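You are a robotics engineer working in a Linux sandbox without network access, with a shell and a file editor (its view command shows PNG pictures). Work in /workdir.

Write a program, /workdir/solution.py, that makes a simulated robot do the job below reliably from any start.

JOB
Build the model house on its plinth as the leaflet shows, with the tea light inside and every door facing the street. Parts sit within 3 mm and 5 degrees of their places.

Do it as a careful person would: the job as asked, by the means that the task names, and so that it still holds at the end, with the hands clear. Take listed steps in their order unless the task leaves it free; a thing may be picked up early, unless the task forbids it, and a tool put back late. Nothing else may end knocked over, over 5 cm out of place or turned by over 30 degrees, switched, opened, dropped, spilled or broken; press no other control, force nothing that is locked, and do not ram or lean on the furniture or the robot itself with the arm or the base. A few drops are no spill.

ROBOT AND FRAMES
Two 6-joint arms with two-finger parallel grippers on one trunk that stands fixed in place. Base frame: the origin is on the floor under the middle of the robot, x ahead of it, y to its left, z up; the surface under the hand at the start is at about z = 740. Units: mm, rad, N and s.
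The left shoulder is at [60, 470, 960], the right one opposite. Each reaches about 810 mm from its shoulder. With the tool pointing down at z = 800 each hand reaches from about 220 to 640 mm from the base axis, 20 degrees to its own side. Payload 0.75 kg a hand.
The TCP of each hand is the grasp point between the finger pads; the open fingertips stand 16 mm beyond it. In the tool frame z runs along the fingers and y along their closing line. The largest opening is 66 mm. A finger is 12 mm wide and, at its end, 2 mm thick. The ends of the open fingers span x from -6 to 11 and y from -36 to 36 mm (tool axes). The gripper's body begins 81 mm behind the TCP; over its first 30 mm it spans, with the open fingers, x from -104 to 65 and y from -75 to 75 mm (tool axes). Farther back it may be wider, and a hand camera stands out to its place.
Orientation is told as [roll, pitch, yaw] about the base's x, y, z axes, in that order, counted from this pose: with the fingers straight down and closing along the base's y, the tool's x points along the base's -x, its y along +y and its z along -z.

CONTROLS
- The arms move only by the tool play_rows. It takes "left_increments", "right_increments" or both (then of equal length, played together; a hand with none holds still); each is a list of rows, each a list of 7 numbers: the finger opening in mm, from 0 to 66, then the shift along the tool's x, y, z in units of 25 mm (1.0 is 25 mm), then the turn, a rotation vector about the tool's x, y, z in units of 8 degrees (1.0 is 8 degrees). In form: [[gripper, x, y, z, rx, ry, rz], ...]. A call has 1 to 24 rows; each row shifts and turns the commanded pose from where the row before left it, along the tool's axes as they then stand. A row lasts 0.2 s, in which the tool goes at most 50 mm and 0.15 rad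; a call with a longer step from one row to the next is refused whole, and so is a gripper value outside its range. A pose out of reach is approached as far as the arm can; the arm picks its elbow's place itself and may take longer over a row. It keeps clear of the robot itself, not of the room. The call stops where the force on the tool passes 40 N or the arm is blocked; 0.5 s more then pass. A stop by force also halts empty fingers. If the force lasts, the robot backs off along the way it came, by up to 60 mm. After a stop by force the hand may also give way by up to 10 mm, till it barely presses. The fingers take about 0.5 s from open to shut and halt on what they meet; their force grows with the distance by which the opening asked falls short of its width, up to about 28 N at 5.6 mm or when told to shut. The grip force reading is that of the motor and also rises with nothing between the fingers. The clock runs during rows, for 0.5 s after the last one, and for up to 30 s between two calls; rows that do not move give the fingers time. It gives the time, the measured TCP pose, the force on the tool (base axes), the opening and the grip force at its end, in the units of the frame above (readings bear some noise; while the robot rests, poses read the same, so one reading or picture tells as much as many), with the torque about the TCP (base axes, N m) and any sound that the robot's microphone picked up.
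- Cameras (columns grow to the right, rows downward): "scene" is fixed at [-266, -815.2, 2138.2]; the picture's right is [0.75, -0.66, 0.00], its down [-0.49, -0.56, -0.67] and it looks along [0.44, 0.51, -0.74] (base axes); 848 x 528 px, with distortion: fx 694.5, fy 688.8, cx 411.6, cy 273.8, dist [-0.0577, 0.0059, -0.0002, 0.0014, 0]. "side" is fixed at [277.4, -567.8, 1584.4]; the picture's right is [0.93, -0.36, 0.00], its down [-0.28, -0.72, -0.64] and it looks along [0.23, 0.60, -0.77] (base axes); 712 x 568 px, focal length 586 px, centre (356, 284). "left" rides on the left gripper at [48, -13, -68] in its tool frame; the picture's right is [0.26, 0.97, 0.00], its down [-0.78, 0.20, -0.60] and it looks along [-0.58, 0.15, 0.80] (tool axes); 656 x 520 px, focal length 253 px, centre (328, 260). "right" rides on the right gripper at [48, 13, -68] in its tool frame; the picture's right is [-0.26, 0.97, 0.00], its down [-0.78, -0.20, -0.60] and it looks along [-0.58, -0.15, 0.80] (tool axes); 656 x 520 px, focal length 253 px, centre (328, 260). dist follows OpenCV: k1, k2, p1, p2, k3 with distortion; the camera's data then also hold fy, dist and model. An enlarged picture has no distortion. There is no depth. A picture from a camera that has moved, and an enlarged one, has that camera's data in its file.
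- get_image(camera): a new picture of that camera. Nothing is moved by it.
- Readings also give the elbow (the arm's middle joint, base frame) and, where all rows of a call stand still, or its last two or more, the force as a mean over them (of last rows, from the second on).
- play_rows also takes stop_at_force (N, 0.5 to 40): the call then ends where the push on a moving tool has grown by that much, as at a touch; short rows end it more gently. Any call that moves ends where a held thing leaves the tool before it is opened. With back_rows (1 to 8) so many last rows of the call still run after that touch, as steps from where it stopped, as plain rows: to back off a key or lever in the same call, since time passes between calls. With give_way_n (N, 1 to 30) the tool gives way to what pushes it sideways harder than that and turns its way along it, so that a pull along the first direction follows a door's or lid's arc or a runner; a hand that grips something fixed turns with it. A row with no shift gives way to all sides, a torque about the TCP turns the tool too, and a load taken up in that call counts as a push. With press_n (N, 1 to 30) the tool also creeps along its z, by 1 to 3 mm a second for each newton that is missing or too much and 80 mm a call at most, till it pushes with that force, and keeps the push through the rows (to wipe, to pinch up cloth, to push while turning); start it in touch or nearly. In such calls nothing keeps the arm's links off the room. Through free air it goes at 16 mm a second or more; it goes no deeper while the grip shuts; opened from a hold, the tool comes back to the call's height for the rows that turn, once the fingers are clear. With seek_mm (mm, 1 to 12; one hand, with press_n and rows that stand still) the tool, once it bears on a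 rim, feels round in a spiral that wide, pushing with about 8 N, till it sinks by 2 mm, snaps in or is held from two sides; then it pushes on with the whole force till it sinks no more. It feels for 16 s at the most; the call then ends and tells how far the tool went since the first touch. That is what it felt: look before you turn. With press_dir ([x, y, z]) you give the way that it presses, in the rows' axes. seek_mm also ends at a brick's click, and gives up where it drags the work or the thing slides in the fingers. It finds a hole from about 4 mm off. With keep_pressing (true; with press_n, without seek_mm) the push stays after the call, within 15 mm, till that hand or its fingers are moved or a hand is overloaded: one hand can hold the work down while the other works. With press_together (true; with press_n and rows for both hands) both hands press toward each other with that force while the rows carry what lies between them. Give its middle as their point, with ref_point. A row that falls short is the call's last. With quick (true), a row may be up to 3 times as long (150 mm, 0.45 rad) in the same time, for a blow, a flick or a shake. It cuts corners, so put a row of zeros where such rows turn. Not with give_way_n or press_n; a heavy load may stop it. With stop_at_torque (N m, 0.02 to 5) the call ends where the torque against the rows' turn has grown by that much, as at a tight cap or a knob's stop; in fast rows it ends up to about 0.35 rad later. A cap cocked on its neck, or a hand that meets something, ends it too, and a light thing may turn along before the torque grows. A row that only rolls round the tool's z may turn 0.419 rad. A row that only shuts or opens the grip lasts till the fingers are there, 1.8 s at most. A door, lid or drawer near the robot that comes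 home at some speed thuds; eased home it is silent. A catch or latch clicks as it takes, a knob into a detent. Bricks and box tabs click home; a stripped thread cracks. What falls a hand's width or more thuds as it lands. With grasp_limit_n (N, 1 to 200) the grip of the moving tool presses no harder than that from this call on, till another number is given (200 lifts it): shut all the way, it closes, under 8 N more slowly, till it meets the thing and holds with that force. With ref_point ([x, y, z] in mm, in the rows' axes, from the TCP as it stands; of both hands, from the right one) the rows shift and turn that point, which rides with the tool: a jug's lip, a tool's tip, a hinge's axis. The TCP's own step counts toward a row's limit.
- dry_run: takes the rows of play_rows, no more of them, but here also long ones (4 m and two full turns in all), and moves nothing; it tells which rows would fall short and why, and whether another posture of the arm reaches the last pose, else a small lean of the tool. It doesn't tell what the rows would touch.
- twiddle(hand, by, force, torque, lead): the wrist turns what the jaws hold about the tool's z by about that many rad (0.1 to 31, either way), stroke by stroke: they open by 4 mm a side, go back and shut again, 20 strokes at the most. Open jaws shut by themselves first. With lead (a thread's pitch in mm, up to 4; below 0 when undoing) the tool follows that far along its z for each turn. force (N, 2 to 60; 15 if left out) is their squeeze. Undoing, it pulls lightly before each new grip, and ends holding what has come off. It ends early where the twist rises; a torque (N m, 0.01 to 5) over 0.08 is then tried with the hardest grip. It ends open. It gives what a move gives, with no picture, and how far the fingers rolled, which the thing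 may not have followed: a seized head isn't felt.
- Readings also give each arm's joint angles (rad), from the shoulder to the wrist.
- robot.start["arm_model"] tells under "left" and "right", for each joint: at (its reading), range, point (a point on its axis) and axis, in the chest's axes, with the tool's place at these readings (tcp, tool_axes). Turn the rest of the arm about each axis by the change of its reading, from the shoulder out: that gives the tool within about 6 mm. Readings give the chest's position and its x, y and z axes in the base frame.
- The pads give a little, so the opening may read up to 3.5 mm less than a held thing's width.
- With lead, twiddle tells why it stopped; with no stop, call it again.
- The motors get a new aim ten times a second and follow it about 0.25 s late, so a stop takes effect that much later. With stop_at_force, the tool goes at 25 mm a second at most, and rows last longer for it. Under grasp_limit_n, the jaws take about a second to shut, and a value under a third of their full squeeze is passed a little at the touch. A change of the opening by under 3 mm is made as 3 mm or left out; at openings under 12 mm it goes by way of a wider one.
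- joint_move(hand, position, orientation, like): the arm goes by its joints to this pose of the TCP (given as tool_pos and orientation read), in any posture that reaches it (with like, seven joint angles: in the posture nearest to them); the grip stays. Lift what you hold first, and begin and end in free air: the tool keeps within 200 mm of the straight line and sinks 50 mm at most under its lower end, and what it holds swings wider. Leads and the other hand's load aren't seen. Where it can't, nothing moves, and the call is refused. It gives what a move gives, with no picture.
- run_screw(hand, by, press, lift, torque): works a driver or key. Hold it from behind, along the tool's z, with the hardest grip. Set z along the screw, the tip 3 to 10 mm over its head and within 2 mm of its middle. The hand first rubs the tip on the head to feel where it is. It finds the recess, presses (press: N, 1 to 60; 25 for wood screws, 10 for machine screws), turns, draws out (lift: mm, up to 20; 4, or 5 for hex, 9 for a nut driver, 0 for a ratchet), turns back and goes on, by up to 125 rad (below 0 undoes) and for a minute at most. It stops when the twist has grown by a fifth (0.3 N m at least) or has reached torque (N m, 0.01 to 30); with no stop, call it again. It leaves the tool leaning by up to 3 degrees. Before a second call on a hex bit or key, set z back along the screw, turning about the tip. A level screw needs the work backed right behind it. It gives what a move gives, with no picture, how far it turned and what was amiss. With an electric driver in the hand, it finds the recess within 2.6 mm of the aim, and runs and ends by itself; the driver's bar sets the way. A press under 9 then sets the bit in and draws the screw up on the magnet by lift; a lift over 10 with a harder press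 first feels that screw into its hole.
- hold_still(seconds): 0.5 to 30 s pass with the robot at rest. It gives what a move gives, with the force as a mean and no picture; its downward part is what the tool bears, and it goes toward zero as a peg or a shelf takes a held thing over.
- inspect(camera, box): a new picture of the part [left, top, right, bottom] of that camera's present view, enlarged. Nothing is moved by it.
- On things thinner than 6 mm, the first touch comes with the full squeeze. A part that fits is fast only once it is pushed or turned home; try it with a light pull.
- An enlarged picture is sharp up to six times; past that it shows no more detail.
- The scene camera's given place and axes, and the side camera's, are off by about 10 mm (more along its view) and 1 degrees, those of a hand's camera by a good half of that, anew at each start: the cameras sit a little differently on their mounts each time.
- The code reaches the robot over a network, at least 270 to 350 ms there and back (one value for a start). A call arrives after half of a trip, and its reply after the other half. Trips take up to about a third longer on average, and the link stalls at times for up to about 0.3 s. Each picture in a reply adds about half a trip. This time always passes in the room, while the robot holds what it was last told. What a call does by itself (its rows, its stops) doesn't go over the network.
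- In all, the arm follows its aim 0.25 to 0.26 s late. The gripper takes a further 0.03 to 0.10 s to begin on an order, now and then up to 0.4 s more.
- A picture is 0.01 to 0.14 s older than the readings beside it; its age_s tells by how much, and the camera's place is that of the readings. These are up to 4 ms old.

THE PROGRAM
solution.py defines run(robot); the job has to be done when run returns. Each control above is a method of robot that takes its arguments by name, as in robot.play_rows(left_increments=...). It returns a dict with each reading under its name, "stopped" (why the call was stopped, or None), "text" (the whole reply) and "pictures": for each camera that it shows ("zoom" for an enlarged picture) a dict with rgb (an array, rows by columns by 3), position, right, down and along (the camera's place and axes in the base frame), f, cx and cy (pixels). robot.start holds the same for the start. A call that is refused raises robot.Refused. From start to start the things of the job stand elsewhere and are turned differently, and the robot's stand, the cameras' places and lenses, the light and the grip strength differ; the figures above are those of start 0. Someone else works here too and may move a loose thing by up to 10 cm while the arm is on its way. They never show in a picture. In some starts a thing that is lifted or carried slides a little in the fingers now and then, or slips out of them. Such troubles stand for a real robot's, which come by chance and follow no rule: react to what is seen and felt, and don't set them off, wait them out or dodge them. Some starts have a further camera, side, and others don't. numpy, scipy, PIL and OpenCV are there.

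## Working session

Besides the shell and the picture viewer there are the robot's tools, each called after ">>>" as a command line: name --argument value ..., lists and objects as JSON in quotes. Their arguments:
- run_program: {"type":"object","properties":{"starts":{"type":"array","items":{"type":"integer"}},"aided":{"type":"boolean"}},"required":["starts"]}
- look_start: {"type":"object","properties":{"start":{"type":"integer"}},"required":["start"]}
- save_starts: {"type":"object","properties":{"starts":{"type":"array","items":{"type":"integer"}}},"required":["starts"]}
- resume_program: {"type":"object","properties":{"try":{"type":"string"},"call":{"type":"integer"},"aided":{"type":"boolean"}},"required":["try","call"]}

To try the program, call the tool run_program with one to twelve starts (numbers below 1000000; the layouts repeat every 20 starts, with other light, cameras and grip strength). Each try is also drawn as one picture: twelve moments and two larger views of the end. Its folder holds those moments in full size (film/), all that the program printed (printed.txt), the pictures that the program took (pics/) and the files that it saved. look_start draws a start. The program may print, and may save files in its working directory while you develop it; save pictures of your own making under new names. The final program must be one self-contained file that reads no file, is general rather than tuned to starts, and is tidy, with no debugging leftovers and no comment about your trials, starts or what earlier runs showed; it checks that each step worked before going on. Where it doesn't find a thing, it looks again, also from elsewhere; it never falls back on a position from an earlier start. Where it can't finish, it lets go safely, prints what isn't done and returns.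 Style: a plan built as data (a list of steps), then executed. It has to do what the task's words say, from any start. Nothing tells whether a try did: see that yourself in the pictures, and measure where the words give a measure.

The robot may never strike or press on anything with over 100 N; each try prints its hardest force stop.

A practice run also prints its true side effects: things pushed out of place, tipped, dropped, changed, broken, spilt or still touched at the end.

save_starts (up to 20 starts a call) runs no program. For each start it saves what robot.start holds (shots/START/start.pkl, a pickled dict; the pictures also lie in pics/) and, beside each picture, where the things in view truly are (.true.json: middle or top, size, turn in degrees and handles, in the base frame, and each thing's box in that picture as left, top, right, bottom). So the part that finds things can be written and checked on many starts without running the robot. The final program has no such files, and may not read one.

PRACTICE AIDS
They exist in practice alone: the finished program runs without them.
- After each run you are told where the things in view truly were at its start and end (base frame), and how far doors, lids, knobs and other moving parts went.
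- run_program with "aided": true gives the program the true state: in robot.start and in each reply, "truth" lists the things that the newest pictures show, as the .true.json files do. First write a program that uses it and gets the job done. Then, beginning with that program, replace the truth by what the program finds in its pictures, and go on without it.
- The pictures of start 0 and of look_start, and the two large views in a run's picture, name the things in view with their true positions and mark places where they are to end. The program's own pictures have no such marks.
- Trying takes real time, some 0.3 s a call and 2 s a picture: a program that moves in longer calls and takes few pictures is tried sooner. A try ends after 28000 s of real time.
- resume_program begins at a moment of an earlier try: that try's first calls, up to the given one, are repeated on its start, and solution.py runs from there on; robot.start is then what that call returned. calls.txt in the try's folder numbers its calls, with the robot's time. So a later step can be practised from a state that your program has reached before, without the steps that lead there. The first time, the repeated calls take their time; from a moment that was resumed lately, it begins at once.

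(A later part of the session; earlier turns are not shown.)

```bash
cd /workdir && cat src/a_base.py src/a_colour.py src/b_mesh.py src/c_fit.py src/d_kin.py
```

```text
"""Builds the model house on its plinth, guided by the two hand cameras."""

import itertools
from collections import namedtuple
from functools import cache, cached_property, partial

import cv2
import numpy as np
from scipy.spatial import ConvexHull
from scipy.spatial.transform import Rotation

# ----------------------------------------------------------------------------------------------
# Rigid motions, as 4 x 4 matrices. Lengths are in mm.
# ----------------------------------------------------------------------------------------------

DEG = np.pi / 180
X, Y, Z = np.eye(3)
RANDOM = np.random.default_rng(0)


def shift(x=0.0, y=0.0, z=0.0):
    pose = np.eye(4)
    pose[:3, 3] = x, y, z
    return pose


def turn(axis, angle):
    """The turn about axis 0, 1 or 2."""
    i, j = (axis + 1) % 3, (axis + 2) % 3
    pose = np.eye(4)
    pose[i, i] = pose[j, j] = np.cos(angle)
    pose[j, i] = np.sin(angle)
    pose[i, j] = -pose[j, i]
    return pose


def frame(position, axes):
    pose = shift(*position)
    pose[:3, :3] = axes
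    return pose


def inv(pose):
    return frame(-pose[:3, :3].T @ pose[:3, 3], pose[:3, :3].T)


def apply(pose, points):
    return np.asarray(points, float) @ pose[:3, :3].T + pose[:3, 3]


def nudged(pose, step):
    """The pose shifted by step[:3] and turned about its own origin by step[3:], in base axes."""
    turned = cv2.Rodrigues(np.array(step[3:], float))[0] @ pose[:3, :3]
    return frame(pose[:3, 3] + step[:3], turned)


def gap(pose, other):
    """The step that nudges the other pose onto this one."""
    spin = Rotation.from_matrix(pose[:3, :3] @ other[:3, :3].T).as_rotvec()
    return np.concatenate([pose[:3, 3] - other[:3, 3], spin])


def apart(pose, other):
    """Distance and angle between two poses."""
    step = gap(pose, other)
    return np.linalg.norm(step[:3]), np.linalg.norm(step[3:])


def heading(pose):
    return np.arctan2(pose[1, 0] - pose[0, 1], pose[0, 0] + pose[1, 1])


def unit(vectors):
    return vectors / np.maximum(np.linalg.norm(vectors, axis=-1, keepdims=True), 1e-9)


def spread(mm, degrees):
    """Standard deviations of a pose; each argument is one number or three."""
    return np.concatenate([np.broadcast_to(mm, 3), np.broadcast_to(degrees, 3) * DEG])
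# ----------------------------------------------------------------------------------------------
# Colours. A tint is log(red / green), log(blue / green) and log brightness, counted from the paving's.
# ----------------------------------------------------------------------------------------------

# Each material's tint, the drift of its hue with brightness, its scatter, and its share of the background.
PALETTE = {
    "table": ((-0.20, -0.06, -0.30), (0.01, 0.06), (0.02, 0.02, 0.20), 0.35),
    "wood": ((0.13, -0.30, -0.25), (-0.07, 0.20), (0.02, 0.05, 0.28), 0.30),
    "white": ((0.02, -0.03, -0.20), (-0.05, 0.15), (0.03, 0.04, 0.40), 0.02),
    "paving": ((0.00, 0.00, -0.05), (-0.01, 0.07), (0.01, 0.02, 0.15), 0.01),
    "grey": ((-0.01, 0.03, -0.50), (0.03, -0.02), (0.02, 0.05, 0.30), 0.01),
    "dark": ((-0.10, -0.08, -1.35), (0.03, 0.06), (0.09, 0.08, 0.40), 0.01),
    "brown": ((0.01, -0.19, -1.56), (-0.02, 0.09), (0.15, 0.10, 0.30), 0.01),
    "steel": ((0.01, -0.10, -0.49), (-0.05, 0.15), (0.08, 0.10, 0.45), 0.00),
    "yellow": ((0.21, -1.16, -0.83), (-0.11, 0.26), (0.04, 0.22, 0.40), 0.00),
    "teal": ((-0.75, -0.05, -1.06), (0.12, 0.08), (0.18, 0.10, 0.50), 0.00),
    "pink": ((0.50, 0.06, -0.66), (-0.20, 0.05), (0.07, 0.07, 0.45), 0.00),
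    "cream": ((0.10, -0.40, -0.33), (0.02, 0.17), (0.05, 0.09, 0.30), 0.00),
    "green": ((-0.33, -0.44, -1.36), (0.27, 0.14), (0.20, 0.15, 0.35), 0.00),
    "leaf": ((-0.45, -0.75, -1.10), (0.30, 0.40), (0.27, 0.20, 0.30), 0.00),
    "clay": ((0.58, -0.40, -1.05), (-0.22, 0.22), (0.09, 0.07, 0.35), 0.00),
    "red": ((0.80, -0.31, -0.75), (-0.25, 0.14), (0.07, 0.06, 0.30), 0.00),
    "blue": ((-0.30, 0.45, -1.06), (-0.07, 0.08), (0.13, 0.16, 0.35), 0.00),
    "flame": ((0.24, -0.71, -0.37), (-0.24, 0.85), (0.05, 0.22, 0.25), 0.00),
}
MATERIALS = list(PALETTE)
USUAL_PAVING, CAMERA_SCATTER = np.array([0.01, -0.10, 5.17]), np.array([0.025, 0.03, 0.13])
TINT_LOW, TINT_STEP, TINT_COUNT = np.array([-1.7, -2.3, -3.3]), np.array([0.04, 0.05, 0.17]), (80, 68, 24)
UNSEEN = int(np.prod(TINT_COUNT))


def tints(rgb):
    red, green, blue = np.moveaxis(np.log(rgb.astype(np.float32) + 6), -1, 0)
    return np.stack([red - green, blue - green, (red + green + blue) / 3], -1)


def tint_codes(values):
    cells = np.rint((values - TINT_LOW) / TINT_STEP).astype(int)
    return np.ravel_multi_index(np.moveaxis(cells, -1, 0), TINT_COUNT, mode="clip")


def evidence_table():
    """By material and tint code: how strongly that tint speaks for the material and against the background."""
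    values = TINT_LOW + TINT_STEP * np.indices(TINT_COUNT).reshape(3, -1).T
    densities, background = [], 0.04
    for tint, drift, scatter, share in PALETTE.values():
        off, scatter = values - tint, np.hypot(scatter, CAMERA_SCATTER)
        off[:, :2] -= off[:, 2:] * drift
        densities.append(0.074 / scatter.prod() * (1 + ((off / scatter) ** 2).sum(1) / 5) ** -4)
        background = background + share * densities[-1]
    evidence = np.clip(np.log(np.array(densities) / background), -2.5, 2.5)
    return np.pad(evidence, ((0, 0), (0, 1))).astype(np.float32)


EVIDENCE = evidence_table()
# ----------------------------------------------------------------------------------------------
# Shapes: coloured faces, with sample points on their edges and on the faces themselves
# ----------------------------------------------------------------------------------------------

CREASE, ROUND, LINE = range(3)


def all_around(count):
    heights, angles = np.linspace(-1, 1, 2 * count + 1)[1::2], np.arange(count) * 2.399963
    return np.column_stack([np.sqrt(1 - heights ** 2) * [np.cos(angles), np.sin(angles)][i] for i in (0, 1)]
                           + [heights])


DIRECTIONS = all_around(160)


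def oblong(x0, x1, y0, y1, z):
    return np.array([[x0, y0, z], [x1, y0, z], [x1, y1, z], [x0, y1, z]], float)


def centred(depth, width, z):
    return oblong(-depth / 2, depth / 2, -width / 2, width / 2, z)


def circle(radius, z, corners=20):
    angles = np.arange(corners) * 2 * np.pi / corners
    return np.column_stack([radius * np.cos(angles), radius * np.sin(angles), np.full(corners, z)])


class Shape:
    def __init__(self, spacing=2.5):
        self.spacing = spacing
        self.polygons, self.strokes = [], []

    def face(self, corners, material, outlined=True):
        """A convex polygon, anticlockwise as seen from outside."""
        self.polygons.append((np.array(corners, float), MATERIALS.index(material), outlined))
        return self

    def loft(self, rings, materials, top=None, bottom=None, outlined=True):
        """The skin over a row of rings, with one material for each band or for all."""
        if isinstance(materials, str):
            materials = [materials] * len(rings)
        for low, high, material in zip(rings, rings[1:], materials):
            for i in range(len(low)):
                self.face([low[i - 1], low[i], high[i], high[i - 1]], material, outlined)
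        if top:
            self.face(rings[-1], top, outlined)
        if bottom:
            self.face(rings[0][::-1], bottom, outlined)
        return self

    def print_on_end(self, x, y0, y1, z0, z1, material):
        """A printed patch on the end wall at x."""
        corners = np.array([[x, y0, z0], [x, y1, z0], [x, y1, z1], [x, y0, z1]])
        return self.face(corners[::-1] if x < 0 else corners, material)

    def stroke(self, start, end):
        """A thin dark line on a level face."""
        self.strokes.append(np.array([start, end], float))

    def finish(self):
        normals = [unit(np.cross(p, np.roll(p, -1, 0)).sum(0)) for p, _, _ in self.polygons]
        quads = [(p[[0, i, i + 1, min(i + 2, len(p) - 1)]], normal, material)
                 for (p, material, _), normal in zip(self.polygons, normals)
                 for i in range(1, len(p) - 1, 2)]
        self.quads, self.normals, self.materials = (np.array(column) for column in zip(*quads))
        corners = self.quads.reshape(-1, 3)
        self.corners = corners[ConvexHull(corners).vertices]
        self.low, self.high = corners.min(0), corners.max(0)
        self.middle = (self.low + self.high) / 2
        self.radius = np.linalg.norm(corners - self.middle, axis=1).max()
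        self.sample_edges(normals)
        self.sample_faces()
        return self

    def sample_edges(self, normals):
        owners = {}
        for (corners, material, outlined), normal in zip(self.polygons, normals):
            for a, b in zip(corners, np.roll(corners, -1, 0)) if outlined else ():
                owners[tuple(a.round(2)), tuple(b.round(2))] = a, b, normal, material
        edges = [(a, b, Z, Z, LINE) for a, b in self.strokes]
        done = set()
        for (key_a, key_b), (a, b, normal, material) in owners.items():
            if (key_b, key_a) in done:
                continue
            done.add((key_a, key_b))
            other_normal, other = owners.get((key_b, key_a), (a, b, normal, None))[2:]
            smooth = other == material and normal @ other_normal > 0.78
            if not smooth or normal @ other_normal < 0.9999:
                edges.append((a, b, normal, other_normal, ROUND if smooth else CREASE))
        samples = []
        for a, b, *rest in edges:
            count = int(np.linalg.norm(b - a) / self.spacing + 0.637)
            samples += [(a + (b - a) * (i + 0.5) / count, unit(b - a), *rest) for i in range(count)]
        self.points, self.tangents, self.left_normals, self.right_normals, self.kinds = map(np.array, zip(*samples))

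    def sample_faces(self, count=3000):
        """Spots on the faces, in such an order that any number of the first are evenly spread."""
        triangles = np.concatenate([self.quads[:, :3], self.quads[:, [0, 2, 3]]])
        sides = triangles[:, 1:] - triangles[:, :1]
        areas = np.linalg.norm(np.cross(sides[:, 0], sides[:, 1]), axis=1) / 2
        draws = (np.arange(count)[:, None] + 0.5) * [0.6180340, 0.4142136, 0.7320508] % 1
        chosen, weights = np.searchsorted(np.cumsum(areas), draws[:, 0] * areas.sum()), draws[:, 1:]
        weights = np.where(weights.sum(1, keepdims=True) > 1, 1 - weights, weights)
        self.spots = triangles[chosen, 0] + np.einsum("nk,nkd->nd", weights, sides[chosen])
        self.spot_normals = self.normals[chosen % len(self.quads)]
        self.spot_materials = self.materials[chosen % len(self.quads)]
        self.area = areas.sum()

    @cached_property
    def foreign(self):
        """The tint codes that plainly belong to some other thing."""
        return EVIDENCE.max(0) > np.maximum(EVIDENCE[np.unique(self.materials)].max(0) + 2, 1.5)

    @cached_property
    def exposure(self):
        """For each direction, the spots that show from there."""
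        return np.array([~self.hides(self.middle + 300 * direction, self.spots) for direction in DIRECTIONS])

    def hides(self, eye, points, slack=0.05):
        """Which of the points the shape hides from the eye; all in the shape's own frame."""
        rays = points - eye
        reach = np.linalg.norm(rays, axis=1)
        along = np.clip(rays @ (self.middle - eye) / reach ** 2, 0, 1)
        near = np.linalg.norm(eye + rays * along[:, None] - self.middle, axis=1) < self.radius
        hidden = np.zeros(len(points), bool)
        heights = np.einsum("fd,fd->f", eye - self.quads[:, 0], self.normals)
        facing = heights > 0
        if near.any() and facing.any():
            quads = self.quads[facing] - eye
            walls = unit(np.cross(quads, np.roll(quads, -1, 1)))
            rays = rays[near]
            behind = rays @ self.normals[facing].T + heights[facing] < -slack
            for k in range(4):
                behind &= rays @ walls[:, k].T < 1e-6
            hidden[near] = behind.any(1)
        return hidden
# ----------------------------------------------------------------------------------------------
# Fitting shapes to pictures
# ----------------------------------------------------------------------------------------------

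class Body:
    """Something with a pose, and with a belief about that pose (None: it is taken as known)."""

    def __init__(self, shape, pose, doubt=None):
        self.shape, self.pose = shape, pose
        self.believe(doubt)

    def believe(self, doubt, about=None):
        """The doubt holds in the frame about; by default in base axes at the body's origin."""
        self.expected, self.doubt = self.pose, doubt
        if doubt is not None:
            about = shift(*self.pose[:3, 3]) if about is None else about
            axes, levers = about[:3, :3].T, np.cross(np.eye(3), (about - self.pose)[:3, 3]).T
            scaled = np.block([[axes, axes @ levers], [0 * axes, axes]]) / doubt[:, None]
            self.weight = scaled.T @ scaled
        return self


class View(Body):
    """A picture; its pose is the camera's."""

    def __init__(self, picture, pose, doubt=None, screens=(), paving=USUAL_PAVING):
        super().__init__(None, pose, doubt)
        self.rgb, self.f = picture["rgb"], picture["f"]
        self.centre = np.array([picture["cx"], picture["cy"]]) - 0.5
        self.size = np.array(self.rgb.shape[1::-1])
        self.screens, self.paving = screens, paving
        self.layers = {}

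    def project(self, points):
        local = (points - self.pose[:3, 3]) @ self.pose[:3, :3]
        depth = np.maximum(local[..., 2], 1e-3)
        return local[..., :2] * (self.f / depth)[..., None] + self.centre, depth

    def contains(self, pixels, border=2):
        return ((pixels > border) & (pixels < self.size - 1 - border)).all(-1)

    def tones(self, blur):
        """The picture on a scale that gives shaded edges their due."""
        if blur not in self.layers:
            tones = np.log(self.rgb.astype(np.float32) + 25)
            self.layers[blur] = cv2.GaussianBlur(tones, (0, 0), blur)
        return self.layers[blur]

    @cached_property
    def codes(self):
        return tint_codes(tints(cv2.GaussianBlur(self.rgb, (0, 0), 0.6)) - self.paving)

    def blockers(self, bodies):
        """The bodies and the hand's own fingers, as shapes with poses."""
        fingers = [(shape, self.pose @ seat) for shape, seat in self.screens]
        return [(body.shape, body.pose) for body in bodies] + fingers

    def codes_beside(self, bodies):
        """The tint codes, blank along the border and where the bodies or the fingers account for them."""
        codes = np.pad(self.codes[1:-1, 1:-1], 1, constant_values=UNSEEN)
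        for shape, pose in self.blockers(bodies):
            pixels, depth = self.project(apply(pose, np.concatenate([shape.corners, shape.points])))
            if (depth > 5).sum() > 2:
                hull = cv2.convexHull(np.rint(pixels[depth > 5]).astype(np.int32))
                covered = cv2.fillConvexPoly(np.zeros(codes.shape, np.uint8), hull, 1) > 0
                codes[covered & ~shape.foreign[codes]] = UNSEEN
        return codes

    def sees(self, points, bodies):
        """Which points are in the picture, and behind neither a body nor the hand's own fingers."""
        seen = self.contains(self.project(points)[0])
        for shape, pose in self.blockers(bodies):
            local = inv(pose)
            seen[seen] = ~shape.hides(apply(local, self.pose[:3, 3]), apply(local, points[seen]))
        return seen


def lookup(image, pixels):
    pixels = pixels.astype(np.float32)
    return cv2.remap(image, pixels[..., 0], pixels[..., 1], cv2.INTER_LINEAR, borderMode=cv2.BORDER_REPLICATE)


class Outline:
    """The edge samples of one body that one view shows, and the image edges near them."""

    def __init__(self, view, body, bodies):
        self.view, self.body = view, body
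        shape = body.shape
        to_eye = unit(apply(inv(body.pose), view.pose[:3, 3]) - shape.points)
        left = np.einsum("nd,nd->n", to_eye, shape.left_normals)
        right = np.einsum("nd,nd->n", to_eye, shape.right_normals)
        shown = np.where(shape.kinds == ROUND, left * right < 0, np.maximum(left, right) > 0.1)
        shown &= np.abs(np.einsum("nd,nd->n", to_eye, shape.tangents)) < 0.96
        shown[shown] = view.sees(apply(body.pose, shape.points[shown]), bodies)
        self.index = np.flatnonzero(shown)

    def place(self):
        self.points = apply(self.body.pose, self.body.shape.points[self.index])
        pixels, self.depth = self.view.project(self.points)
        return pixels

    def search(self, reach):
        """Rates every place within reach (mm) across each edge sample as an image edge."""
        view, shape = self.view, self.body.shape
        self.anchors = self.place()
        ahead = self.points + 0.1 * shape.tangents[self.index] @ self.body.pose[:3, :3].T
        along = unit(view.project(ahead)[0] - self.anchors)
        self.across = np.column_stack([-along[:, 1], along[:, 0]])
        self.scale = view.f / self.depth
        span = max(reach * np.median(self.scale), 3.0)
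        stride = 1 if span < 24 else 2 if span < 60 else 3
        steps = np.arange(-int(span / stride) - 3, int(span / stride) + 4) * stride
        line = self.anchors[:, None] + steps[:, None] * self.across[:, None]
        tones = view.tones(0.6 * stride)
        profile = sum(lookup(tones, line + k * stride * along[:, None]) for k in (-2, -1, 0, 1, 2)) / 5
        step = np.linalg.norm(profile[:, 3:-1] - profile[:, 1:-3], axis=2)
        ridge = (profile[:, 4:] + profile[:, :-4] - 2 * profile[:, 2:-2]).mean(2) * 1.5
        strength = np.where((shape.kinds[self.index] == LINE)[:, None], np.maximum(ridge, 0), step)
        before, peak, after = strength[:, :-2], strength[:, 1:-1], strength[:, 2:]
        bend = np.maximum(2 * peak - before - after, 1e-6)
        self.offsets = steps[3:-3] + stride * np.clip(0.5 * (after - before) / bend, -0.5, 0.5)
        self.merits = np.where((peak >= before) & (peak > after), peak ** 2 / (peak ** 2 + 0.08 ** 2), 0)
        self.merits *= view.contains(line[:, 3:-3], 1)

    def pull(self, width):
        """For each sample, the likely offset (px) of its image edge, and how sure the match is."""
        moved = np.einsum("nd,nd->n", self.place() - self.anchors, self.across)
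        offsets = self.offsets - moved[:, None]
        self.widths = np.hypot(width * self.scale, 0.5)
        weights = self.merits * np.exp(-0.5 * (offsets / self.widths[:, None]) ** 2)
        total = weights.sum(1)
        return (weights * offsets).sum(1) / (total + 1e-9), total / (total + 0.15)

    def slopes(self):
        """How far (px) each sample moves across its edge for a shift of it in the base frame."""
        view = self.view
        slant = (view.project(self.points)[0] - view.centre) / view.f
        local = np.column_stack([self.across, -np.einsum("nd,nd->n", self.across, slant)])
        return local * (view.f / self.depth)[:, None] @ view.pose[:3, :3].T


def fit(views, bodies, others=(), reach=3.0, finest=0.15):
    """Moves the doubtful bodies and views till the bodies' edges lie on image edges.

    The others only hide things. Gives the outlines, and leaves an error estimate on what moved.
    """
    free = [item for item in (*views, *bodies) if item.doubt is not None]
    slots = {id(item): slice(6 * i, 6 * i + 6) for i, item in enumerate(free)}
    widths = np.geomspace(reach, finest, max(2, int(np.log(reach / finest) / 0.45) + 2))
    outlines = []
    for level, width in enumerate(widths):
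        if level % 2 == 0:
            outlines = [Outline(view, body, (*bodies, *others)) for view in views for body in bodies]
            outlines = [outline for outline in outlines if len(outline.index) > 3]
            for outline in outlines:
                outline.search(2.5 * width + 0.5)
        for _ in range(4):
            hessian, gradient = np.zeros((6 * len(free),) * 2), np.zeros(6 * len(free))
            for item in free:
                slot = slots[id(item)]
                hessian[slot, slot] += item.weight
                gradient[slot] += item.weight @ gap(item.expected, item.pose)
            for outline in outlines:
                offsets, sureness = outline.pull(width)
                slopes = outline.slopes()
                jacobian = np.zeros((len(offsets), len(gradient)))
                for item, sign in (outline.body, 1), (outline.view, -1):
                    if item.doubt is not None:
                        levers = np.cross(outline.points - item.pose[:3, 3], slopes)
                        jacobian[:, slots[id(item)]] = sign * np.hstack([slopes, levers])
                weighted = jacobian.T * (0.25 * sureness / outline.widths ** 2)
                hessian += weighted @ jacobian
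                gradient += weighted @ offsets
            covariance = np.linalg.inv(hessian)
            step = covariance @ gradient
            for item in free:
                item.pose = nudged(item.pose, 1.3 * step[slots[id(item)]])
    for item in free:
        item.covariance = covariance[slots[id(item)], slots[id(item)]]
    for outline in outlines:
        outline.support = outline.pull(finest)[1]
    return outlines
# ----------------------------------------------------------------------------------------------
# The arm's geometry, as read and as it truly is
# ----------------------------------------------------------------------------------------------

UPPER_ARM, ELBOW_SET, FOREARM, HAND, SIDE_ROOM = 300.0, 60.0, 300.0, 199.75, 100.0
FINGERS_DOWN = np.diag([-1.0, 1.0, -1.0])
LEAST = np.array([-2.0, -1.2, 0.72, -2.4, 0.25, -2.95])
MOST = np.array([2.0, 1.215, 2.8, 2.4, 2.1, 2.95])
FAULT_SPREAD = np.concatenate([[0.03, 0.03, 0.03, 0.05, 0.04, 0.04], spread((50, 50, 6), (0.5, 0.5, 10)),
                               spread(5, 0.7)])


def forward(joints):
    """The tool's pose from the shoulder."""
    q1, q2, q3, q4, q5, q6 = joints
    elbow = turn(2, q1) @ turn(1, q2) @ shift(ELBOW_SET, 0, UPPER_ARM)
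    wrist = elbow @ turn(1, q3) @ shift(z=FOREARM) @ turn(2, q4)
    return wrist @ turn(1, q5) @ turn(2, q6) @ shift(z=HAND)


def backward(poses):
    """The joint angles, elbow up, for one or many poses from the shoulder."""
    axes = poses[..., :3, :3]
    x, y, z = np.moveaxis(poses[..., :3, 3] - HAND * axes[..., 2], -1, 0)
    upper = np.hypot(UPPER_ARM, ELBOW_SET)
    bend = np.arccos(np.clip((x * x + y * y + z * z - upper ** 2 - FOREARM ** 2) / (2 * upper * FOREARM), -1, 1))
    slope = np.arctan2(np.hypot(x, y), z) - np.arctan2(FOREARM * np.sin(bend), upper + FOREARM * np.cos(bend))
    q1, lean = np.arctan2(y, x), np.arctan2(ELBOW_SET, UPPER_ARM)
    outward = np.cos(q1)[..., None] * axes[..., 0, :] + np.sin(q1)[..., None] * axes[..., 1, :]
    across = np.cos(q1)[..., None] * axes[..., 1, :] - np.sin(q1)[..., None] * axes[..., 0, :]
    cosine, sine = np.cos(slope + bend)[..., None], np.sin(slope + bend)[..., None]
    below, along = cosine * outward - sine * axes[..., 2, :], sine * outward + cosine * axes[..., 2, :]
    return np.stack([q1, slope - lean, bend + lean, np.arctan2(across[..., 2], below[..., 2]),
                     np.arccos(np.clip(along[..., 2], -1, 1)), np.arctan2(along[..., 1], -along[..., 0])], -1)


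def least_joints(joints):
    """The lower limits. Facing sideways, the upper arm may hardly lean back, as the walls are near."""
    least = np.broadcast_to(LEAST, np.shape(joints)).copy()
    least[..., 1] = -np.arcsin(SIDE_ROOM / np.maximum(UPPER_ARM * np.abs(np.sin(joints[..., 0])), 1.07 * SIDE_ROOM))
    return least


def workable(joints, margin=0.0):
    return ((joints > least_joints(joints) + margin) & (joints < MOST - margin)).all(-1)


def tool_reading(reply, hand):
    axes = Rotation.from_euler("xyz", reply[hand + "_orientation"]).as_matrix() @ FINGERS_DOWN
    return frame(reply[hand + "_tool_pos"], axes)


def camera_reading(picture):
    left, _, right = np.linalg.svd(np.column_stack([picture["right"], picture["down"], picture["along"]]))
    return frame(picture["position"], left @ right)


class Linkage:
    """Relates an arm's readings to where its camera and fingers truly are.

    The faults (joint zeros, the shoulder's seat, the camera's mount) are learnt from sightings of the plinth.
    """

    def __init__(self, start, hand):
        self.shoulder = shift(*np.add(start["chest position"], start["arm_model"][hand]["point"][1]))
        self.mount = inv(tool_reading(start, hand)) @ camera_reading(start["pictures"][hand])
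        self.sightings = []
        self.adopt(np.zeros(18))

    def adopt(self, faults):
        self.faults = faults
        self.true_shoulder = nudged(self.shoulder, faults[6:12])
        self.true_mount = nudged(self.mount, faults[12:])

    def joints_read(self, pose):
        return backward(inv(self.shoulder) @ pose)

    def tool(self, joints):
        return self.true_shoulder @ forward(joints + self.faults[:6])

    def camera(self, joints):
        return self.tool(joints) @ self.true_mount

    def joints_for(self, tools):
        """The readings at which the tool truly has these poses."""
        return backward(inv(self.true_shoulder) @ tools) - self.faults[:6]

    def sensitivity(self, joints):
        """How the camera's pose depends on the faults."""
        faults, here, columns = self.faults, self.camera(joints), []
        for step in np.diag(FAULT_SPREAD * 1e-3):
            self.adopt(faults + step)
            columns.append(gap(self.camera(joints), here))
        self.adopt(faults)
        return np.column_stack(columns) / (FAULT_SPREAD * 1e-3)

    def learn(self, joints, camera, covariance):
        """Takes in that the camera was seen to have this pose at these readings."""
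        weight = np.linalg.inv(covariance + np.diag(spread(0.25, 0.04) ** 2))
        self.sightings.append((joints, camera, weight))
        for _ in range(3):
            hessian, gradient = np.diag(FAULT_SPREAD ** -2), -self.faults / FAULT_SPREAD ** 2
            for joints, camera, weight in self.sightings:
                miss, slopes = gap(camera, self.camera(joints)), self.sensitivity(joints)
                trust = 1 / (1 + miss @ weight @ miss / 25) if len(self.sightings) > 4 else 1
                hessian += trust * slopes.T @ weight @ slopes
                gradient += trust * slopes.T @ weight @ miss
            self.adopt(self.faults + np.linalg.solve(hessian, gradient))
```

```bash
cd /workdir && cat src/e_parts.py src/e_search.py
```

```text
# ----------------------------------------------------------------------------------------------
# The kit. A part's frame has x toward the back of the house, y to the left, and z up from its base.
# ----------------------------------------------------------------------------------------------

Pinch = namedtuple("Pinch", "point axis width cost")


def block(x0, x1, y0, y1, z0, z1, rounding=0.0):
    """A solid box whose upright edges may be rounded."""
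    return [(x0 + x1) / 2, (y0 + y1) / 2, (z0 + z1) / 2, (x1 - x0) / 2, (y1 - y0) / 2, (z1 - z0) / 2, rounding]


def slab(depth, width, z0, z1, x=0.0, y=0.0):
    return block(x - depth / 2, x + depth / 2, y - width / 2, y + width / 2, z0, z1)


def rod(radius, z0, z1):
    return block(-radius, radius, -radius, radius, z0, z1, radius)


def rim(depth, width, wall, z0, z1):
    return ([slab(wall, width, z0, z1, x=side * (depth - wall) / 2) for side in (-1, 1)]
            + [slab(depth, wall, z0, z1, y=side * (width - wall) / 2) for side in (-1, 1)])


class Kind:
    """A sort of thing: its look, the room it takes, where it can be pinched and how it can lie.

    turns is its symmetry about z; ups are its own directions that can point up when it is at rest.
    """

    def __init__(self, shape, solids, pinches=(), turns=1, ups=(Z,), looks_round=False):
        self.shape, self.solids = shape.finish(), np.array(solids, float)
        self.pinches, self.turns, self.ups, self.looks_round = pinches, turns, ups, looks_round
        self.low = (self.solids[:, :3] - self.solids[:, 3:6]).min(0)
        self.high = (self.solids[:, :3] + self.solids[:, 3:6]).max(0)
        self.vividness = EVIDENCE.max(1)[self.shape.spot_materials].mean()


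def spigot(shape, depth, z0, z1, x=0.0):
    """A chamfered wooden tongue from z0 to z1, which may point up or down."""
    knee = z1 - 1.5 * np.sign(z1 - z0)
    rings = [ring + [x, 0, 0] for ring in (centred(depth, 42.2, z0), centred(depth, 42.2, knee),
                                           centred(depth - 2.9, 39.3, z1))]
    return shape.loft(rings, "wood", top="wood") if z1 > z0 else shape.loft(rings[::-1], "wood", bottom="wood")


def footed(depth, width, height):
    """The rings of a box with a chamfered foot."""
    return [centred(depth - 2.7, width - 2.7, 0), centred(depth, width, 1.35), centred(depth, width, height)]


def plinth_kind():
    shape = Shape(4.0).loft([centred(150, 130, -PLINTH_HEIGHT), centred(150, 130, 0)], "brown", outlined=False)
    shape.face(oblong(-75, -63, -65, 65, 0), "grey").face(oblong(-63, 75, -65, 65, 0), "paving")
    for i in range(9):
        shape.stroke([-63, 13 * i - 52, 0], [75, 13 * i - 52, 0])
        shape.stroke([15 * i - 60, -65, 0], [15 * i - 60, 65, 0])
    shape.face(centred(8.3, 8.3, 0.06) + LAMP_HOLE, "dark")
    shape.loft([centred(36.2, 42.2, 0) + HOUSE_SITE, centred(36.2, 42.2, 4.8) + HOUSE_SITE], "wood", top="wood")
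    shape.face(circle(15.6, 4.86, 24) + HOUSE_SITE, "paving")
    pads = HOUSE_SITE[0] - 27.1, HOUSE_SITE[0] + 27.1
    for x in pads:
        spigot(shape, 18, 0, 8, x)
    return Kind(shape, [slab(150, 130, -PLINTH_HEIGHT, 0), slab(72.2, 42.2, 0, 4.8, HOUSE_SITE[0]),
                        *(slab(18, 42.2, 0, 8, x) for x in pads)])


def surround_kind():
    """The bounds of the work area: leaflet and shelf behind the plinth, other things and then walls beside it."""
    shape = Shape(40.0).loft([oblong(190, 400, -600, 600, -PLINTH_HEIGHT), oblong(330, 400, -600, 600, 300)], "white")
    solids = [block(188 + 25 * i, 450, -600, 600, -PLINTH_HEIGHT, 30 + 60 * i) for i in range(7)]
    solids.append(block(170, 450, -600, 600, 400, 600))
    solids += [slab(400, 200, -PLINTH_HEIGHT, 75, 50, y) for y in (-545, 545)]
    return Kind(shape, solids + [slab(1400, 200, -PLINTH_HEIGHT, 700, -250, y) for y in (-715, 715)])


def room_kind(depth, width, z0, z1):
    """Room to be kept out of."""
    return Kind(Shape(200.0).loft([centred(depth, width, z) for z in (z0, z1)], "dark"), [slab(depth, width, z0, z1)])


def board_kind():
    return Kind(Shape(8.0).loft([centred(210, 260, 0), centred(210, 260, BOARD_HEIGHT)], "wood", top="wood"),
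                [slab(210, 260, 0, BOARD_HEIGHT)], turns=2)


def storey_kind(colour, prints):
    shape = Shape().loft([centred(80, 50, 0), centred(80, 50, 46), centred(73, 43, 46), centred(73, 43, 0),
                          centred(80, 50, 0)], colour)
    for y0, y1, z0, z1, material in prints:
        shape.print_on_end(-40.1, y0, y1, z0, z1, material)
    shape.print_on_end(40.1, -5.2, 5.2, 24.8, 35, "cream")
    pinches = [Pinch((x, 0, z), Y, 50, abs(x) / 12 + abs(z - 28) / 20) for x in (-24, -12, 0, 12, 24) for z in (14, 30)]
    pinches += [Pinch((x, y, z), X, 3.5, 7) for x in (-38.25, 38.25) for y in (-12, 0, 12) for z in (7, 39)]
    pinches += [Pinch((x, y, 42), X, 3.5, 12) for x in (-38.25, 38.25) for y in (-14, 14)]
    pinches += [Pinch((x, y, z), Y, 3.5, 6 + abs(x) / 12) for x in (-20, 0, 20) for y in (-23.25, 23.25)
                for z in (9, 37)]
    pinches += [Pinch((x, 0, 23), Z, 46, 4) for x in (-37, 37)]
    pinches += [Pinch((0, y, 23), Z, 46, 2) for y in (-22, 22)]
    return Kind(shape, rim(80, 50, 3.5, 0, 46), pinches, ups=(Z, -Z, Y, -Y, X, -X))


def floor_kind():
    shape = Shape().loft([oblong(-66, 42, -27, 27, z) for z in (6, 11)], "white", top="white", bottom="white")
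    spigot(spigot(shape, 72.2, 11, 19), 72.2, 6, 0)
    rails = (-65.8, -63.9, -26.8, 26.8), (-63.9, -41.5, -26.8, -24.9), (-63.9, -41.5, 24.9, 26.8)
    for rail in rails:
        shape.loft([oblong(*rail, 20.7), oblong(*rail, 22.5)], "dark", top="dark")
    bars = [(-64.85, y) for y in np.linspace(-25.85, 25.85, 11)]
    for x, y in bars + [(x, y) for x in np.linspace(-59.3, -42.5, 4) for y in (-25.85, 25.85)]:
        shape.loft([centred(1.7, 1.7, z) + [x, y, 0] for z in (11, 20.7)], "dark", outlined=False)
    pinches = [Pinch((x, 0, 10), Y, 54, abs(x + 6) / 12) for x in (-30, -18, -6, 6, 18, 30)]
    pinches += [Pinch((-64.85, y, 19), X, 2, 25) for y in (-12, 0, 12)]
    pinches += [Pinch((x, y, 9.5), Z, 19, 4) for x in (-12, 12) for y in (-13, 13)]
    solids = [block(-66, 42, -27, 27, 6, 11), slab(72.2, 42.2, 0, 19), *(block(*rail, 11, 22.5) for rail in rails)]
    return Kind(shape, solids, pinches, ups=(Z, -Z, Y, -Y))


def roof_kind():
    shape = Shape().loft([centred(84, 54, z) for z in (6, 11, 19)], ["white", "grey"], bottom="white")
    spigot(shape, 72.2, 6, 0)
    for x in -BAY, BAY:
        bay = [centred(37.5, 48, z) + [x, 0, 0] for z in (19, 11)]
        shape.loft([centred(42, 54, 19) + [np.sign(x) * 21, 0, 0], *bay], "grey", top="white")
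    pinches = [Pinch((x, 0, 11.5), Y, 54, abs(x) / 12) for x in (-24, -12, 0, 12, 24)]
    pinches += [Pinch((x, 0, 17.5), X, 3, 8) for x in (-40.5, 0, 40.5)]
    solids = [slab(72.2, 42.2, 0, 6), slab(84, 54, 6, 11), slab(3, 54, 11, 19), *rim(84, 54, 3, 11, 19)]
    return Kind(shape, solids, pinches, turns=2, ups=(Z, -Z, X, Y))


def hut_kind():
    shape = Shape().loft(footed(36.8, 46.8, 29.8), "white", bottom="white")
    shape.loft([centred(39.2, 48.2, 29.8), centred(39.2, 48.2, 30.3), centred(2, 48.2, 42.8)], "red", "red", "red")
    shape.print_on_end(-18.5, -9.6, 9.6, 1.8, 26.5, "green").print_on_end(-18.6, -6.3, 6.3, 15.9, 23.6, "cream")
    pinches = [Pinch((x, 0, 21), Y, 47, abs(x) / 8) for x in (-8, 0, 8)]
    pinches += [Pinch((0, y, 21), X, 38, 2 + abs(y) / 8) for y in (-10, 0, 10)]
    solids = [slab(36.7, 46.8, 0, 30), slab(36.7, 46.8, 30, 34), slab(22, 46.8, 34, 39), slab(10, 46.8, 39, 43)]
    return Kind(shape, solids, pinches, ups=(Z, Y, -Y, X, -X))


def tank_kind():
    shape = Shape().loft(footed(36.5, 46.8, 14), "blue", top="blue", bottom="blue")
    drum = shift(z=26.1) @ turn(0, np.pi / 2)
    shape.loft([apply(drum, circle(r, z)) for r, z in ((3, -24), (14, -20), (14, 20), (3, 24))],
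               "steel", top="steel", bottom="steel")
    shape.loft([circle(5, 39, 10), circle(5, 42.2, 10)], "blue", top="blue")
    pinches = [Pinch((x, 0, z), Y, 47, abs(x) / 8 + cost) for x in (-6, 0, 6) for z, cost in ((10, 0), (16, 1))]
    pinches += [Pinch((0, y, 8), X, 37, 2 + abs(y) / 8) for y in (-10, 0, 10)]
    solids = [slab(36.7, 46.8, 0, 14), slab(28, 46.8, 14, 36), slab(18, 44, 36, 42)]
    return Kind(shape, solids, pinches, turns=2, ups=(Z, Y, X))


def trough_kind():
    shape = Shape().loft(footed(21.4, 46.4, 22), "clay", top="clay", bottom="clay")
    ring = np.sign(circle(1, 0, 16)) * np.abs(circle(1, 0, 16)) ** 0.6
    shape.loft([ring * [9.3 - inset, 21.7 - inset, 0] + [0, 0, z]
                for inset, z in ((0, 22), (0.2, 27.3), (2.2, 29.8), (5.7, 31.5))], "leaf", top="leaf")
    pinches = [Pinch((x, 0, z), Y, 46.4, abs(x) / 8 + cost) for x in (-3, 0, 3) for z, cost in ((12, 0), (20, 0.5))]
    pinches += [Pinch((0, y, 14), X, 21.4, 1 + abs(y) / 8) for y in (-10, 0, 10)]
    return Kind(shape, [slab(21.4, 46.4, 0, 22), slab(19, 44, 22, 31)], pinches, turns=2, ups=(Z, X, Y, -Z))


def around(z, width, cost):
    """Pinches from all sides on something round."""
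    return [Pinch((0, 0, z), turn(2, angle)[:3, 1], width, cost) for angle in np.arange(12) * 15 * DEG]


def tea_light_kind():
    shape = Shape().loft([circle(14.8, 0.5, 24), circle(14.8, 19.4, 24)], "white", top="white", bottom="white")
    shape.loft([circle(r, z, 10) for r, z in ((2, 19.4), (4.4, 25.2), (0.7, 36))], "flame", top="flame")
    return Kind(shape, [rod(14.8, 0, 19.4), rod(4.4, 19.4, 36)], around(13.5, 29.5, 0), 24, (Z, X), looks_round=True)


def peg_shape(spacing):
    return Shape(spacing).loft([centred(5.4, 5.4, 0), centred(7.8, 7.8, 1.2), centred(7.8, 7.8, 14)], "dark",
                               bottom="dark")


def peg_kind():
    """The lamp's square foot, the only piece of it that shows how it is turned."""
    collar = [circle(7.9, z, 12) for z in (14, 18)]
    return Kind(peg_shape(1.0).loft(collar, "dark", "dark", "dark", outlined=False), [rod(4, 0, 14)], turns=4)


def lamp_kind():
    profile = ((7.9, 14), (7.9, 18), (5.9, 20), (5.8, 44.5), (3.5, 47.5), (3.3, 99.5), (5, 99.5), (8.5, 113.5),
               (10.4, 113.5), (1, 121))
    shape = peg_shape(2.5).loft([circle(r, z, 12) for r, z in profile], ["dark"] * 6 + ["cream", "dark", "dark"],
                                top="dark", bottom="dark")
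    solids = [rod(4, 0, 14), rod(7.8, 14, 19), rod(5.5, 19, 46), rod(3.3, 46, 100), rod(10, 100, 121)]
    return Kind(shape, solids, around(36, 11, 0) + around(62, 6.6, 6), 4, (Z, X), looks_round=True)


def holder_kind():
    return Kind(Shape().loft([centred(27.5, 27.5, 0), centred(27.5, 27.5, HOLDER_HEIGHT)], "wood", top="wood"),
                [slab(27.5, 27.5, 0, HOLDER_HEIGHT)], turns=4)


TABLE_HEIGHT, PLINTH_HEIGHT, BOARD_HEIGHT, HOLDER_HEIGHT = 740.0, 26.0, 8.0, 15.5
HOUSE_SITE, LAMP_HOLE, BAY = np.array([22.2, 0, 0]), np.array([-50.0, -48, 0]), 20.25
SHOP_FRONT = (-22.1, 22.1, 33.8, 42.5, "red"), (-20.2, 20.2, 20.7, 33.8, "grey"), (-20.2, 20.2, 0, 20.7, "cream")
FLAT_FRONT = ((-19.2, 19.2, 36.8, 39.9, "white"), (-17.6, -8.1, 0, 36.7, "green"), (-8.1, 8.1, 0, 36.7, "cream"),
              (8.1, 17.6, 0, 36.7, "green"))
KINDS = {
    "plinth": plinth_kind(), "board": board_kind(), "holder": holder_kind(), "surround": surround_kind(),
    "unexplored": room_kind(400, 1000, 0, 135), "clutter": room_kind(480, 1000, 0, 55),
    "stand": room_kind(290, 1300, -250, -120),
    "shop storey": storey_kind("yellow", SHOP_FRONT), "teal storey": storey_kind("teal", FLAT_FRONT),
    "pink storey": storey_kind("pink", FLAT_FRONT), "tea light": tea_light_kind(), "floor": floor_kind(),
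    "trough": trough_kind(), "roof": roof_kind(), "hut": hut_kind(), "tank": tank_kind(), "lamp": lamp_kind(),
    "peg": peg_kind(),
}


class Thing(Body):
    def __init__(self, name, pose):
        self.name, self.kind = name, KINDS[name]
        self.examined, self.confirmed, self.failed_grasps = False, False, []
        self.colour = self.edges = self.merit = self.detail = 0.0
        super().__init__(self.kind.shape, pose)

    @property
    def middle(self):
        return apply(self.pose, self.shape.middle)

    @property
    def corners(self):
        return apply(self.pose, self.shape.corners)

    @property
    def quality(self):
        """How well it matches the pictures that it was found in, from about 0 to 1."""
        return 0.3 * self.colour + 0.7 * self.edges

    @property
    def rating(self):
        """By this, poses of one thing in the same pictures are compared."""
        return (max(self.merit, 0) + 500) * self.edges ** 3
# ----------------------------------------------------------------------------------------------
# Finding a thing in pictures: a search by colour, then a fit to the edges
# ----------------------------------------------------------------------------------------------

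CONVINCING, CRISP = 0.56, 0.72
QUARTER_TURNS = [frame(np.zeros(3), axes) for axes in Rotation.create_group("O").as_matrix()]


def grid(*axes):
    return np.array(list(itertools.product(*axes)), float)


def lying(kind, up):
    """The pose that rests a thing at height zero, its middle over the origin, with this direction of it up."""
    axis = np.cross(up, Z) if abs(up[2]) < 0.99 else X
    tipped = nudged(np.eye(4), [0, 0, 0, *unit(axis) * np.arccos(up[2])]) @ shift(*-kind.shape.middle)
    return shift(z=-apply(tipped, kind.shape.corners)[:, 2].min()) @ tipped


def twins(kind):
    """The turns after which a thing is the same as before."""
    return [turn(2, 2 * np.pi * i / kind.turns) for i in range(kind.turns)]


def nearest_twin(kind, pose, other):
    """Of the poses that are the same for this kind, the one nearest to the other. A round thing takes any turn."""
    if kind.looks_round:
        return pose @ turn(2, heading(inv(pose) @ other))
    return min((pose @ twin for twin in twins(kind)), key=lambda twin: apart(twin, other)[1])


def displacement(kind, pose, other):
    """How far the farthest corner has to go from one pose to the other, symmetry allowed for."""
    moved = apply(nearest_twin(kind, pose, other), kind.shape.corners) - apply(other, kind.shape.corners)
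    return np.linalg.norm(moved, axis=1).max()


def jostled(poses, middle, doubt, count):
    """For each pose, itself and random poses around it, turned about the thing's middle."""
    steps = RANDOM.normal(size=(len(poses), count, 6)) * doubt * RANDOM.uniform(0.2, 1.3, (len(poses), count, 1))
    steps[:, 0] = 0
    moved = np.repeat(poses[:, None], count, 1)
    turns = Rotation.from_rotvec(steps[..., 3:].reshape(-1, 3)).as_matrix().reshape(len(poses), count, 3, 3)
    moved[..., :3, :3] = turns @ moved[..., :3, :3]
    moved[..., :3, 3] += steps[..., :3] + (poses[:, None, :3, :3] - moved[..., :3, :3]) @ middle
    return moved


class Search:
    """Looks for one kind of thing in some views. Known things may hide it; what the claimed ones cover is not it."""

    def __init__(self, name, views, known=(), claimed=()):
        self.name, self.kind, self.shape = name, KINDS[name], KINDS[name].shape
        self.views, self.known = views, known
        self.codes = [view.codes_beside(claimed) for view in views]

    def colour(self, poses, count, masks=None):
        """For each pose, the evidence summed over the area that shows, and that area (mm2 at 300 mm).

        Masks tell exactly which spots each view sees; without them that is estimated.
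        """
        shape, sums = self.shape, np.zeros((2, len(poses)))
        spots, normals = shape.spots[:count].T.astype(np.float32), shape.spot_normals[:count].T.astype(np.float32)
        for (index, view), first in itertools.product(enumerate(self.views), range(0, len(poses), 2000)):
            local = (inv(view.pose) @ poses[first:first + 2000]).astype(np.float32)
            eyes = unit(-np.einsum("nji,nj->ni", local[:, :3, :3], local[:, :3, 3]) - shape.middle)
            x, y, z = np.moveaxis(local[:, :3, :3] @ spots + local[:, :3, 3:], 1, 0)
            scale = np.float32(view.f) / np.maximum(z, 1)
            columns = np.clip(x * scale + float(view.centre[0] + 0.5), 0, view.size[0] - 1).astype(int)
            rows = np.clip(y * scale + float(view.centre[1] + 0.5), 0, view.size[1] - 1).astype(int)
            seen = self.codes[index][rows, columns]
            areas = np.maximum(eyes.astype(np.float32) @ normals, 0) * (seen != UNSEEN) * (scale * 300 / view.f) ** 2
            areas *= masks[index] if masks else shape.exposure[(eyes @ DIRECTIONS.T).argmax(1), :count]
            evidence = EVIDENCE[shape.spot_materials[:count], seen]
            sums[:, first:first + 2000] += (areas * evidence).sum(1), areas.sum(1)
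        return sums * shape.area / count

    def share_alike(self, places, offsets, codes):
        """For each place, the share of the points around it that show one of the thing's own colours."""
        own = set(self.shape.spot_materials)
        alike = EVIDENCE[list(own - {MATERIALS.index("wood")} or own)].max(0) > 0.8
        pixels = [np.clip(view.project(places[:, None] + offsets)[0] + 0.5, 0, view.size - 1).astype(int)
                  for view in self.views]
        return np.mean([alike[seen[at[..., 1], at[..., 0]]] for seen, at in zip(codes, pixels)], (0, 2))

    def distinct(self, poses, scores, count, spacing, crowd=6):
        """The best poses that differ by the spacing, with no more than a crowd in any one place."""
        poses, chosen = poses[np.argsort(-scores)], []
        middles = poses[:, :3] @ [*self.shape.middle, 1]
        corners = self.shape.corners[::len(self.shape.corners) // 16 + 1]
        placed = corners @ poses[:, :3, :3].transpose(0, 2, 1) + poses[:, None, :3, 3]
        free, neighbours = np.ones(len(poses), bool), np.zeros(len(poses))
        while free.any() and len(chosen) < count:
            index = free.argmax()
            chosen.append(poses[index])
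            neighbours += np.linalg.norm(middles - middles[index], axis=1) < self.shape.radius
            free &= neighbours < crowd
            for twin in twins(self.kind):
                near = np.flatnonzero(free & (np.abs(middles - middles[index]).max(1) < spacing))
                free[near] = np.abs(placed[near] - apply(poses[index] @ twin, corners)).max((1, 2)) > spacing
        return np.array(chosen)

    def shortlist(self, places, weights, stances):
        """The likeliest poses among these stances at these places."""
        poses, weights = np.tile(stances, (len(places), 1, 1)), np.repeat(weights, len(stances))
        poses[:, :3, 3] += np.repeat(places, len(stances), 0)
        kept = np.argsort(-weights * self.colour(poses, 64)[0])[:4000]
        scores = weights[kept] * self.colour(poses[kept], 300)[0]
        return self.distinct(poses[kept], scores, 20, 0.4 * self.shape.radius, 5)

    def at_rest(self, low, high, level):
        """The likeliest poses in which the thing rests between low and high, at level(places)."""
        pitch = np.clip(np.sort(self.shape.high - self.shape.low)[1] / 7, 4, 14)
        places = grid(np.arange(low[0], high[0], pitch), np.arange(low[1], high[1], pitch), [0.0])
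        places[:, 2] = level(places)
        radius = self.shape.radius
        inner = np.concatenate([circle(size * radius, 15, 12) for size in (0.1, 0.25, 0.4, 0.55)])
        within = self.share_alike(places, inner, self.codes)
        places = places[(within > 0.2 * np.sort(within)[-20:][0]) | (np.arange(len(places)) == 0)]
        alone = (1 - self.share_alike(places, circle(1.25 * radius, 15), [view.codes for view in self.views])) ** 2
        return self.shortlist(places, alone, [
            turn(2, yaw * DEG) @ lying(self.kind, up) for up in self.kind.ups
            for yaw in range(0, 360 // self.kind.turns if abs(up[2]) > 0.5 else 360, 20)])

    def anywhere(self, low, high):
        """The likeliest poses, of any height and tilt, in the box from low to high."""
        places = grid(*(np.arange(start, end, 7) for start, end in zip(low, high)))
        within = self.share_alike(places, 0.45 * self.shape.radius * all_around(30), self.codes)
        turns = QUARTER_TURNS + [frame(np.zeros(3), axes) for axes in Rotation.random(600, RANDOM).as_matrix()]
        return self.shortlist(places[np.argsort(-within)[:250]], np.ones(250), turns @ shift(*-self.shape.middle))

    def lowest(self, poses):
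        return (poses[..., 2, :3] @ self.shape.corners.T).min(-1) + poses[..., 2, 3]

    def climb(self, poses, doubt, leeway, rounds):
        """Improves each pose by trial, while its lowest corner rises or sinks by the leeway at most."""
        start = self.lowest(poses)[:, None]
        for share in np.geomspace(1, 0.15, rounds):
            tried = jostled(poses, self.shape.middle, doubt * share, 36)
            rise = self.lowest(tried) - start
            tried[..., 2, 3] += np.clip(rise, -leeway, leeway) - rise
            scores = self.colour(tried.reshape(-1, 4, 4), 450)[0].reshape(len(poses), -1)
            poses, scores = tried[np.arange(len(poses)), scores.argmax(1)], scores.max(1)
        return poses, scores

    def fitted(self, pose, doubt=spread(4, 6), reach=2.5, about=None):
        """The thing, fitted to the edges from this pose on and rated. Standing upright is a little likelier."""
        thing = Thing(self.name, pose).believe(doubt, about)
        outlines = fit(self.views, [thing], self.known, reach, finest=0.25)
        for view in self.views:
            view.pose = view.expected
        spots = apply(thing.pose, self.shape.spots[:1500])
        masks = [view.sees(spots, [thing, *self.known]) for view in self.views]
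        evidence, shown = self.colour(thing.pose[None], len(spots), masks)[:, 0]
        support = np.concatenate([np.zeros(4), *(outline.support for outline in outlines)])
        thing.colour, thing.edges = evidence / max(shown, 200) / self.kind.vividness, support.mean()
        thing.merit = evidence + 6 * self.shape.spacing * (support - 0.45).sum() + 0.07 * shown * thing.pose[2, 2]
        thing.detail = evidence / 300 + (support - 0.55).sum()
        return thing.believe(None)

    def best(self, poses, doubt, leeway):
        """The best thing that comes of these rough poses, if any is at all like it."""
        poses = self.distinct(*self.climb(poses, doubt, leeway, 14), 7, 5, 2)
        evidence, shown = self.colour(poses, 900)
        things = [self.fitted(pose) for pose in poses[evidence > 0.35 * self.kind.vividness * shown]]
        thing = max(things, key=lambda thing: thing.rating, default=None)
        return self.right_way_round(thing) if thing and thing.quality > 0.45 else None

    def near(self, pose, doubt):
        """The thing at about this pose, else within the doubt of it, else None."""
        thing = self.fitted(pose, doubt / 3, 3.5)
        if thing.quality < CONVINCING + 0.12 or thing.edges < CRISP:
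            poses = jostled(pose[None], self.shape.middle, doubt, 1500)[0]
            poses = self.distinct(poses, self.colour(poses, 300)[0], 8, 4, 8)
            poses = self.distinct(*self.climb(poses, doubt / 3, 20, 12), 4, 2, 4)
            thing = likeliest(thing, map(self.fitted, poses), 1.1)
        return thing if thing.edges > CRISP + (-0.1 if thing.quality > CONVINCING else 0.05) else None

    def pinched(self, pose, pads):
        """Like near, for a thing between the pads: there it can hardly do more than slide and swivel."""
        settle = partial(self.fitted, doubt=spread((3, 1, 3), (1, 6, 1)), reach=3.5, about=pads)
        thing = settle(pose)
        if thing.edges < CRISP + 0.04:
            slips = grid(range(-12, 13, 3), range(-12, 13, 3), range(-40, 41, 5))
            poses = pads @ [shift(x, 0, z) @ turn(1, angle * DEG) for x, z, angle in slips] @ inv(pads) @ pose
            thing = likeliest(thing, map(settle, self.distinct(poses, self.colour(poses, 300)[0], 6, 5, 6)), 1.15)
        return thing if thing.edges > CRISP - 0.04 else self.near(pose, spread(7, 18))

    def right_way_round(self, thing, loyalty=1.0):
        """The thing, or a better one among the poses that take up about the same room.

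        Front and back differ only in a few printed edges, so between these two the detail decides.
        """
        middle, size = shift(*self.shape.middle), self.shape.high - self.shape.low
        poses = [thing.pose @ middle @ quarter @ inv(middle) for quarter in QUARTER_TURNS
                 if np.abs(np.abs(quarter[:3, :3]) @ size / size - 1).max() < 0.3]
        poses = self.distinct(*self.climb(np.array(poses), spread(2.5, 4), 5, 7), 7, 4, 7)
        thing = likeliest(thing, map(self.fitted, poses), loyalty)
        if self.kind.turns > 1:
            return thing
        about_face = self.fitted(thing.pose @ middle @ turn(2, np.pi) @ inv(middle))
        return max(thing, about_face, key=lambda thing: thing.detail)


def likeliest(thing, rivals, loyalty):
    """The thing, unless one of its rivals is better by the factor loyalty."""
    rival = max(rivals, key=lambda rival: rival.rating)
    return rival if rival.rating > loyalty * thing.rating else thing
```

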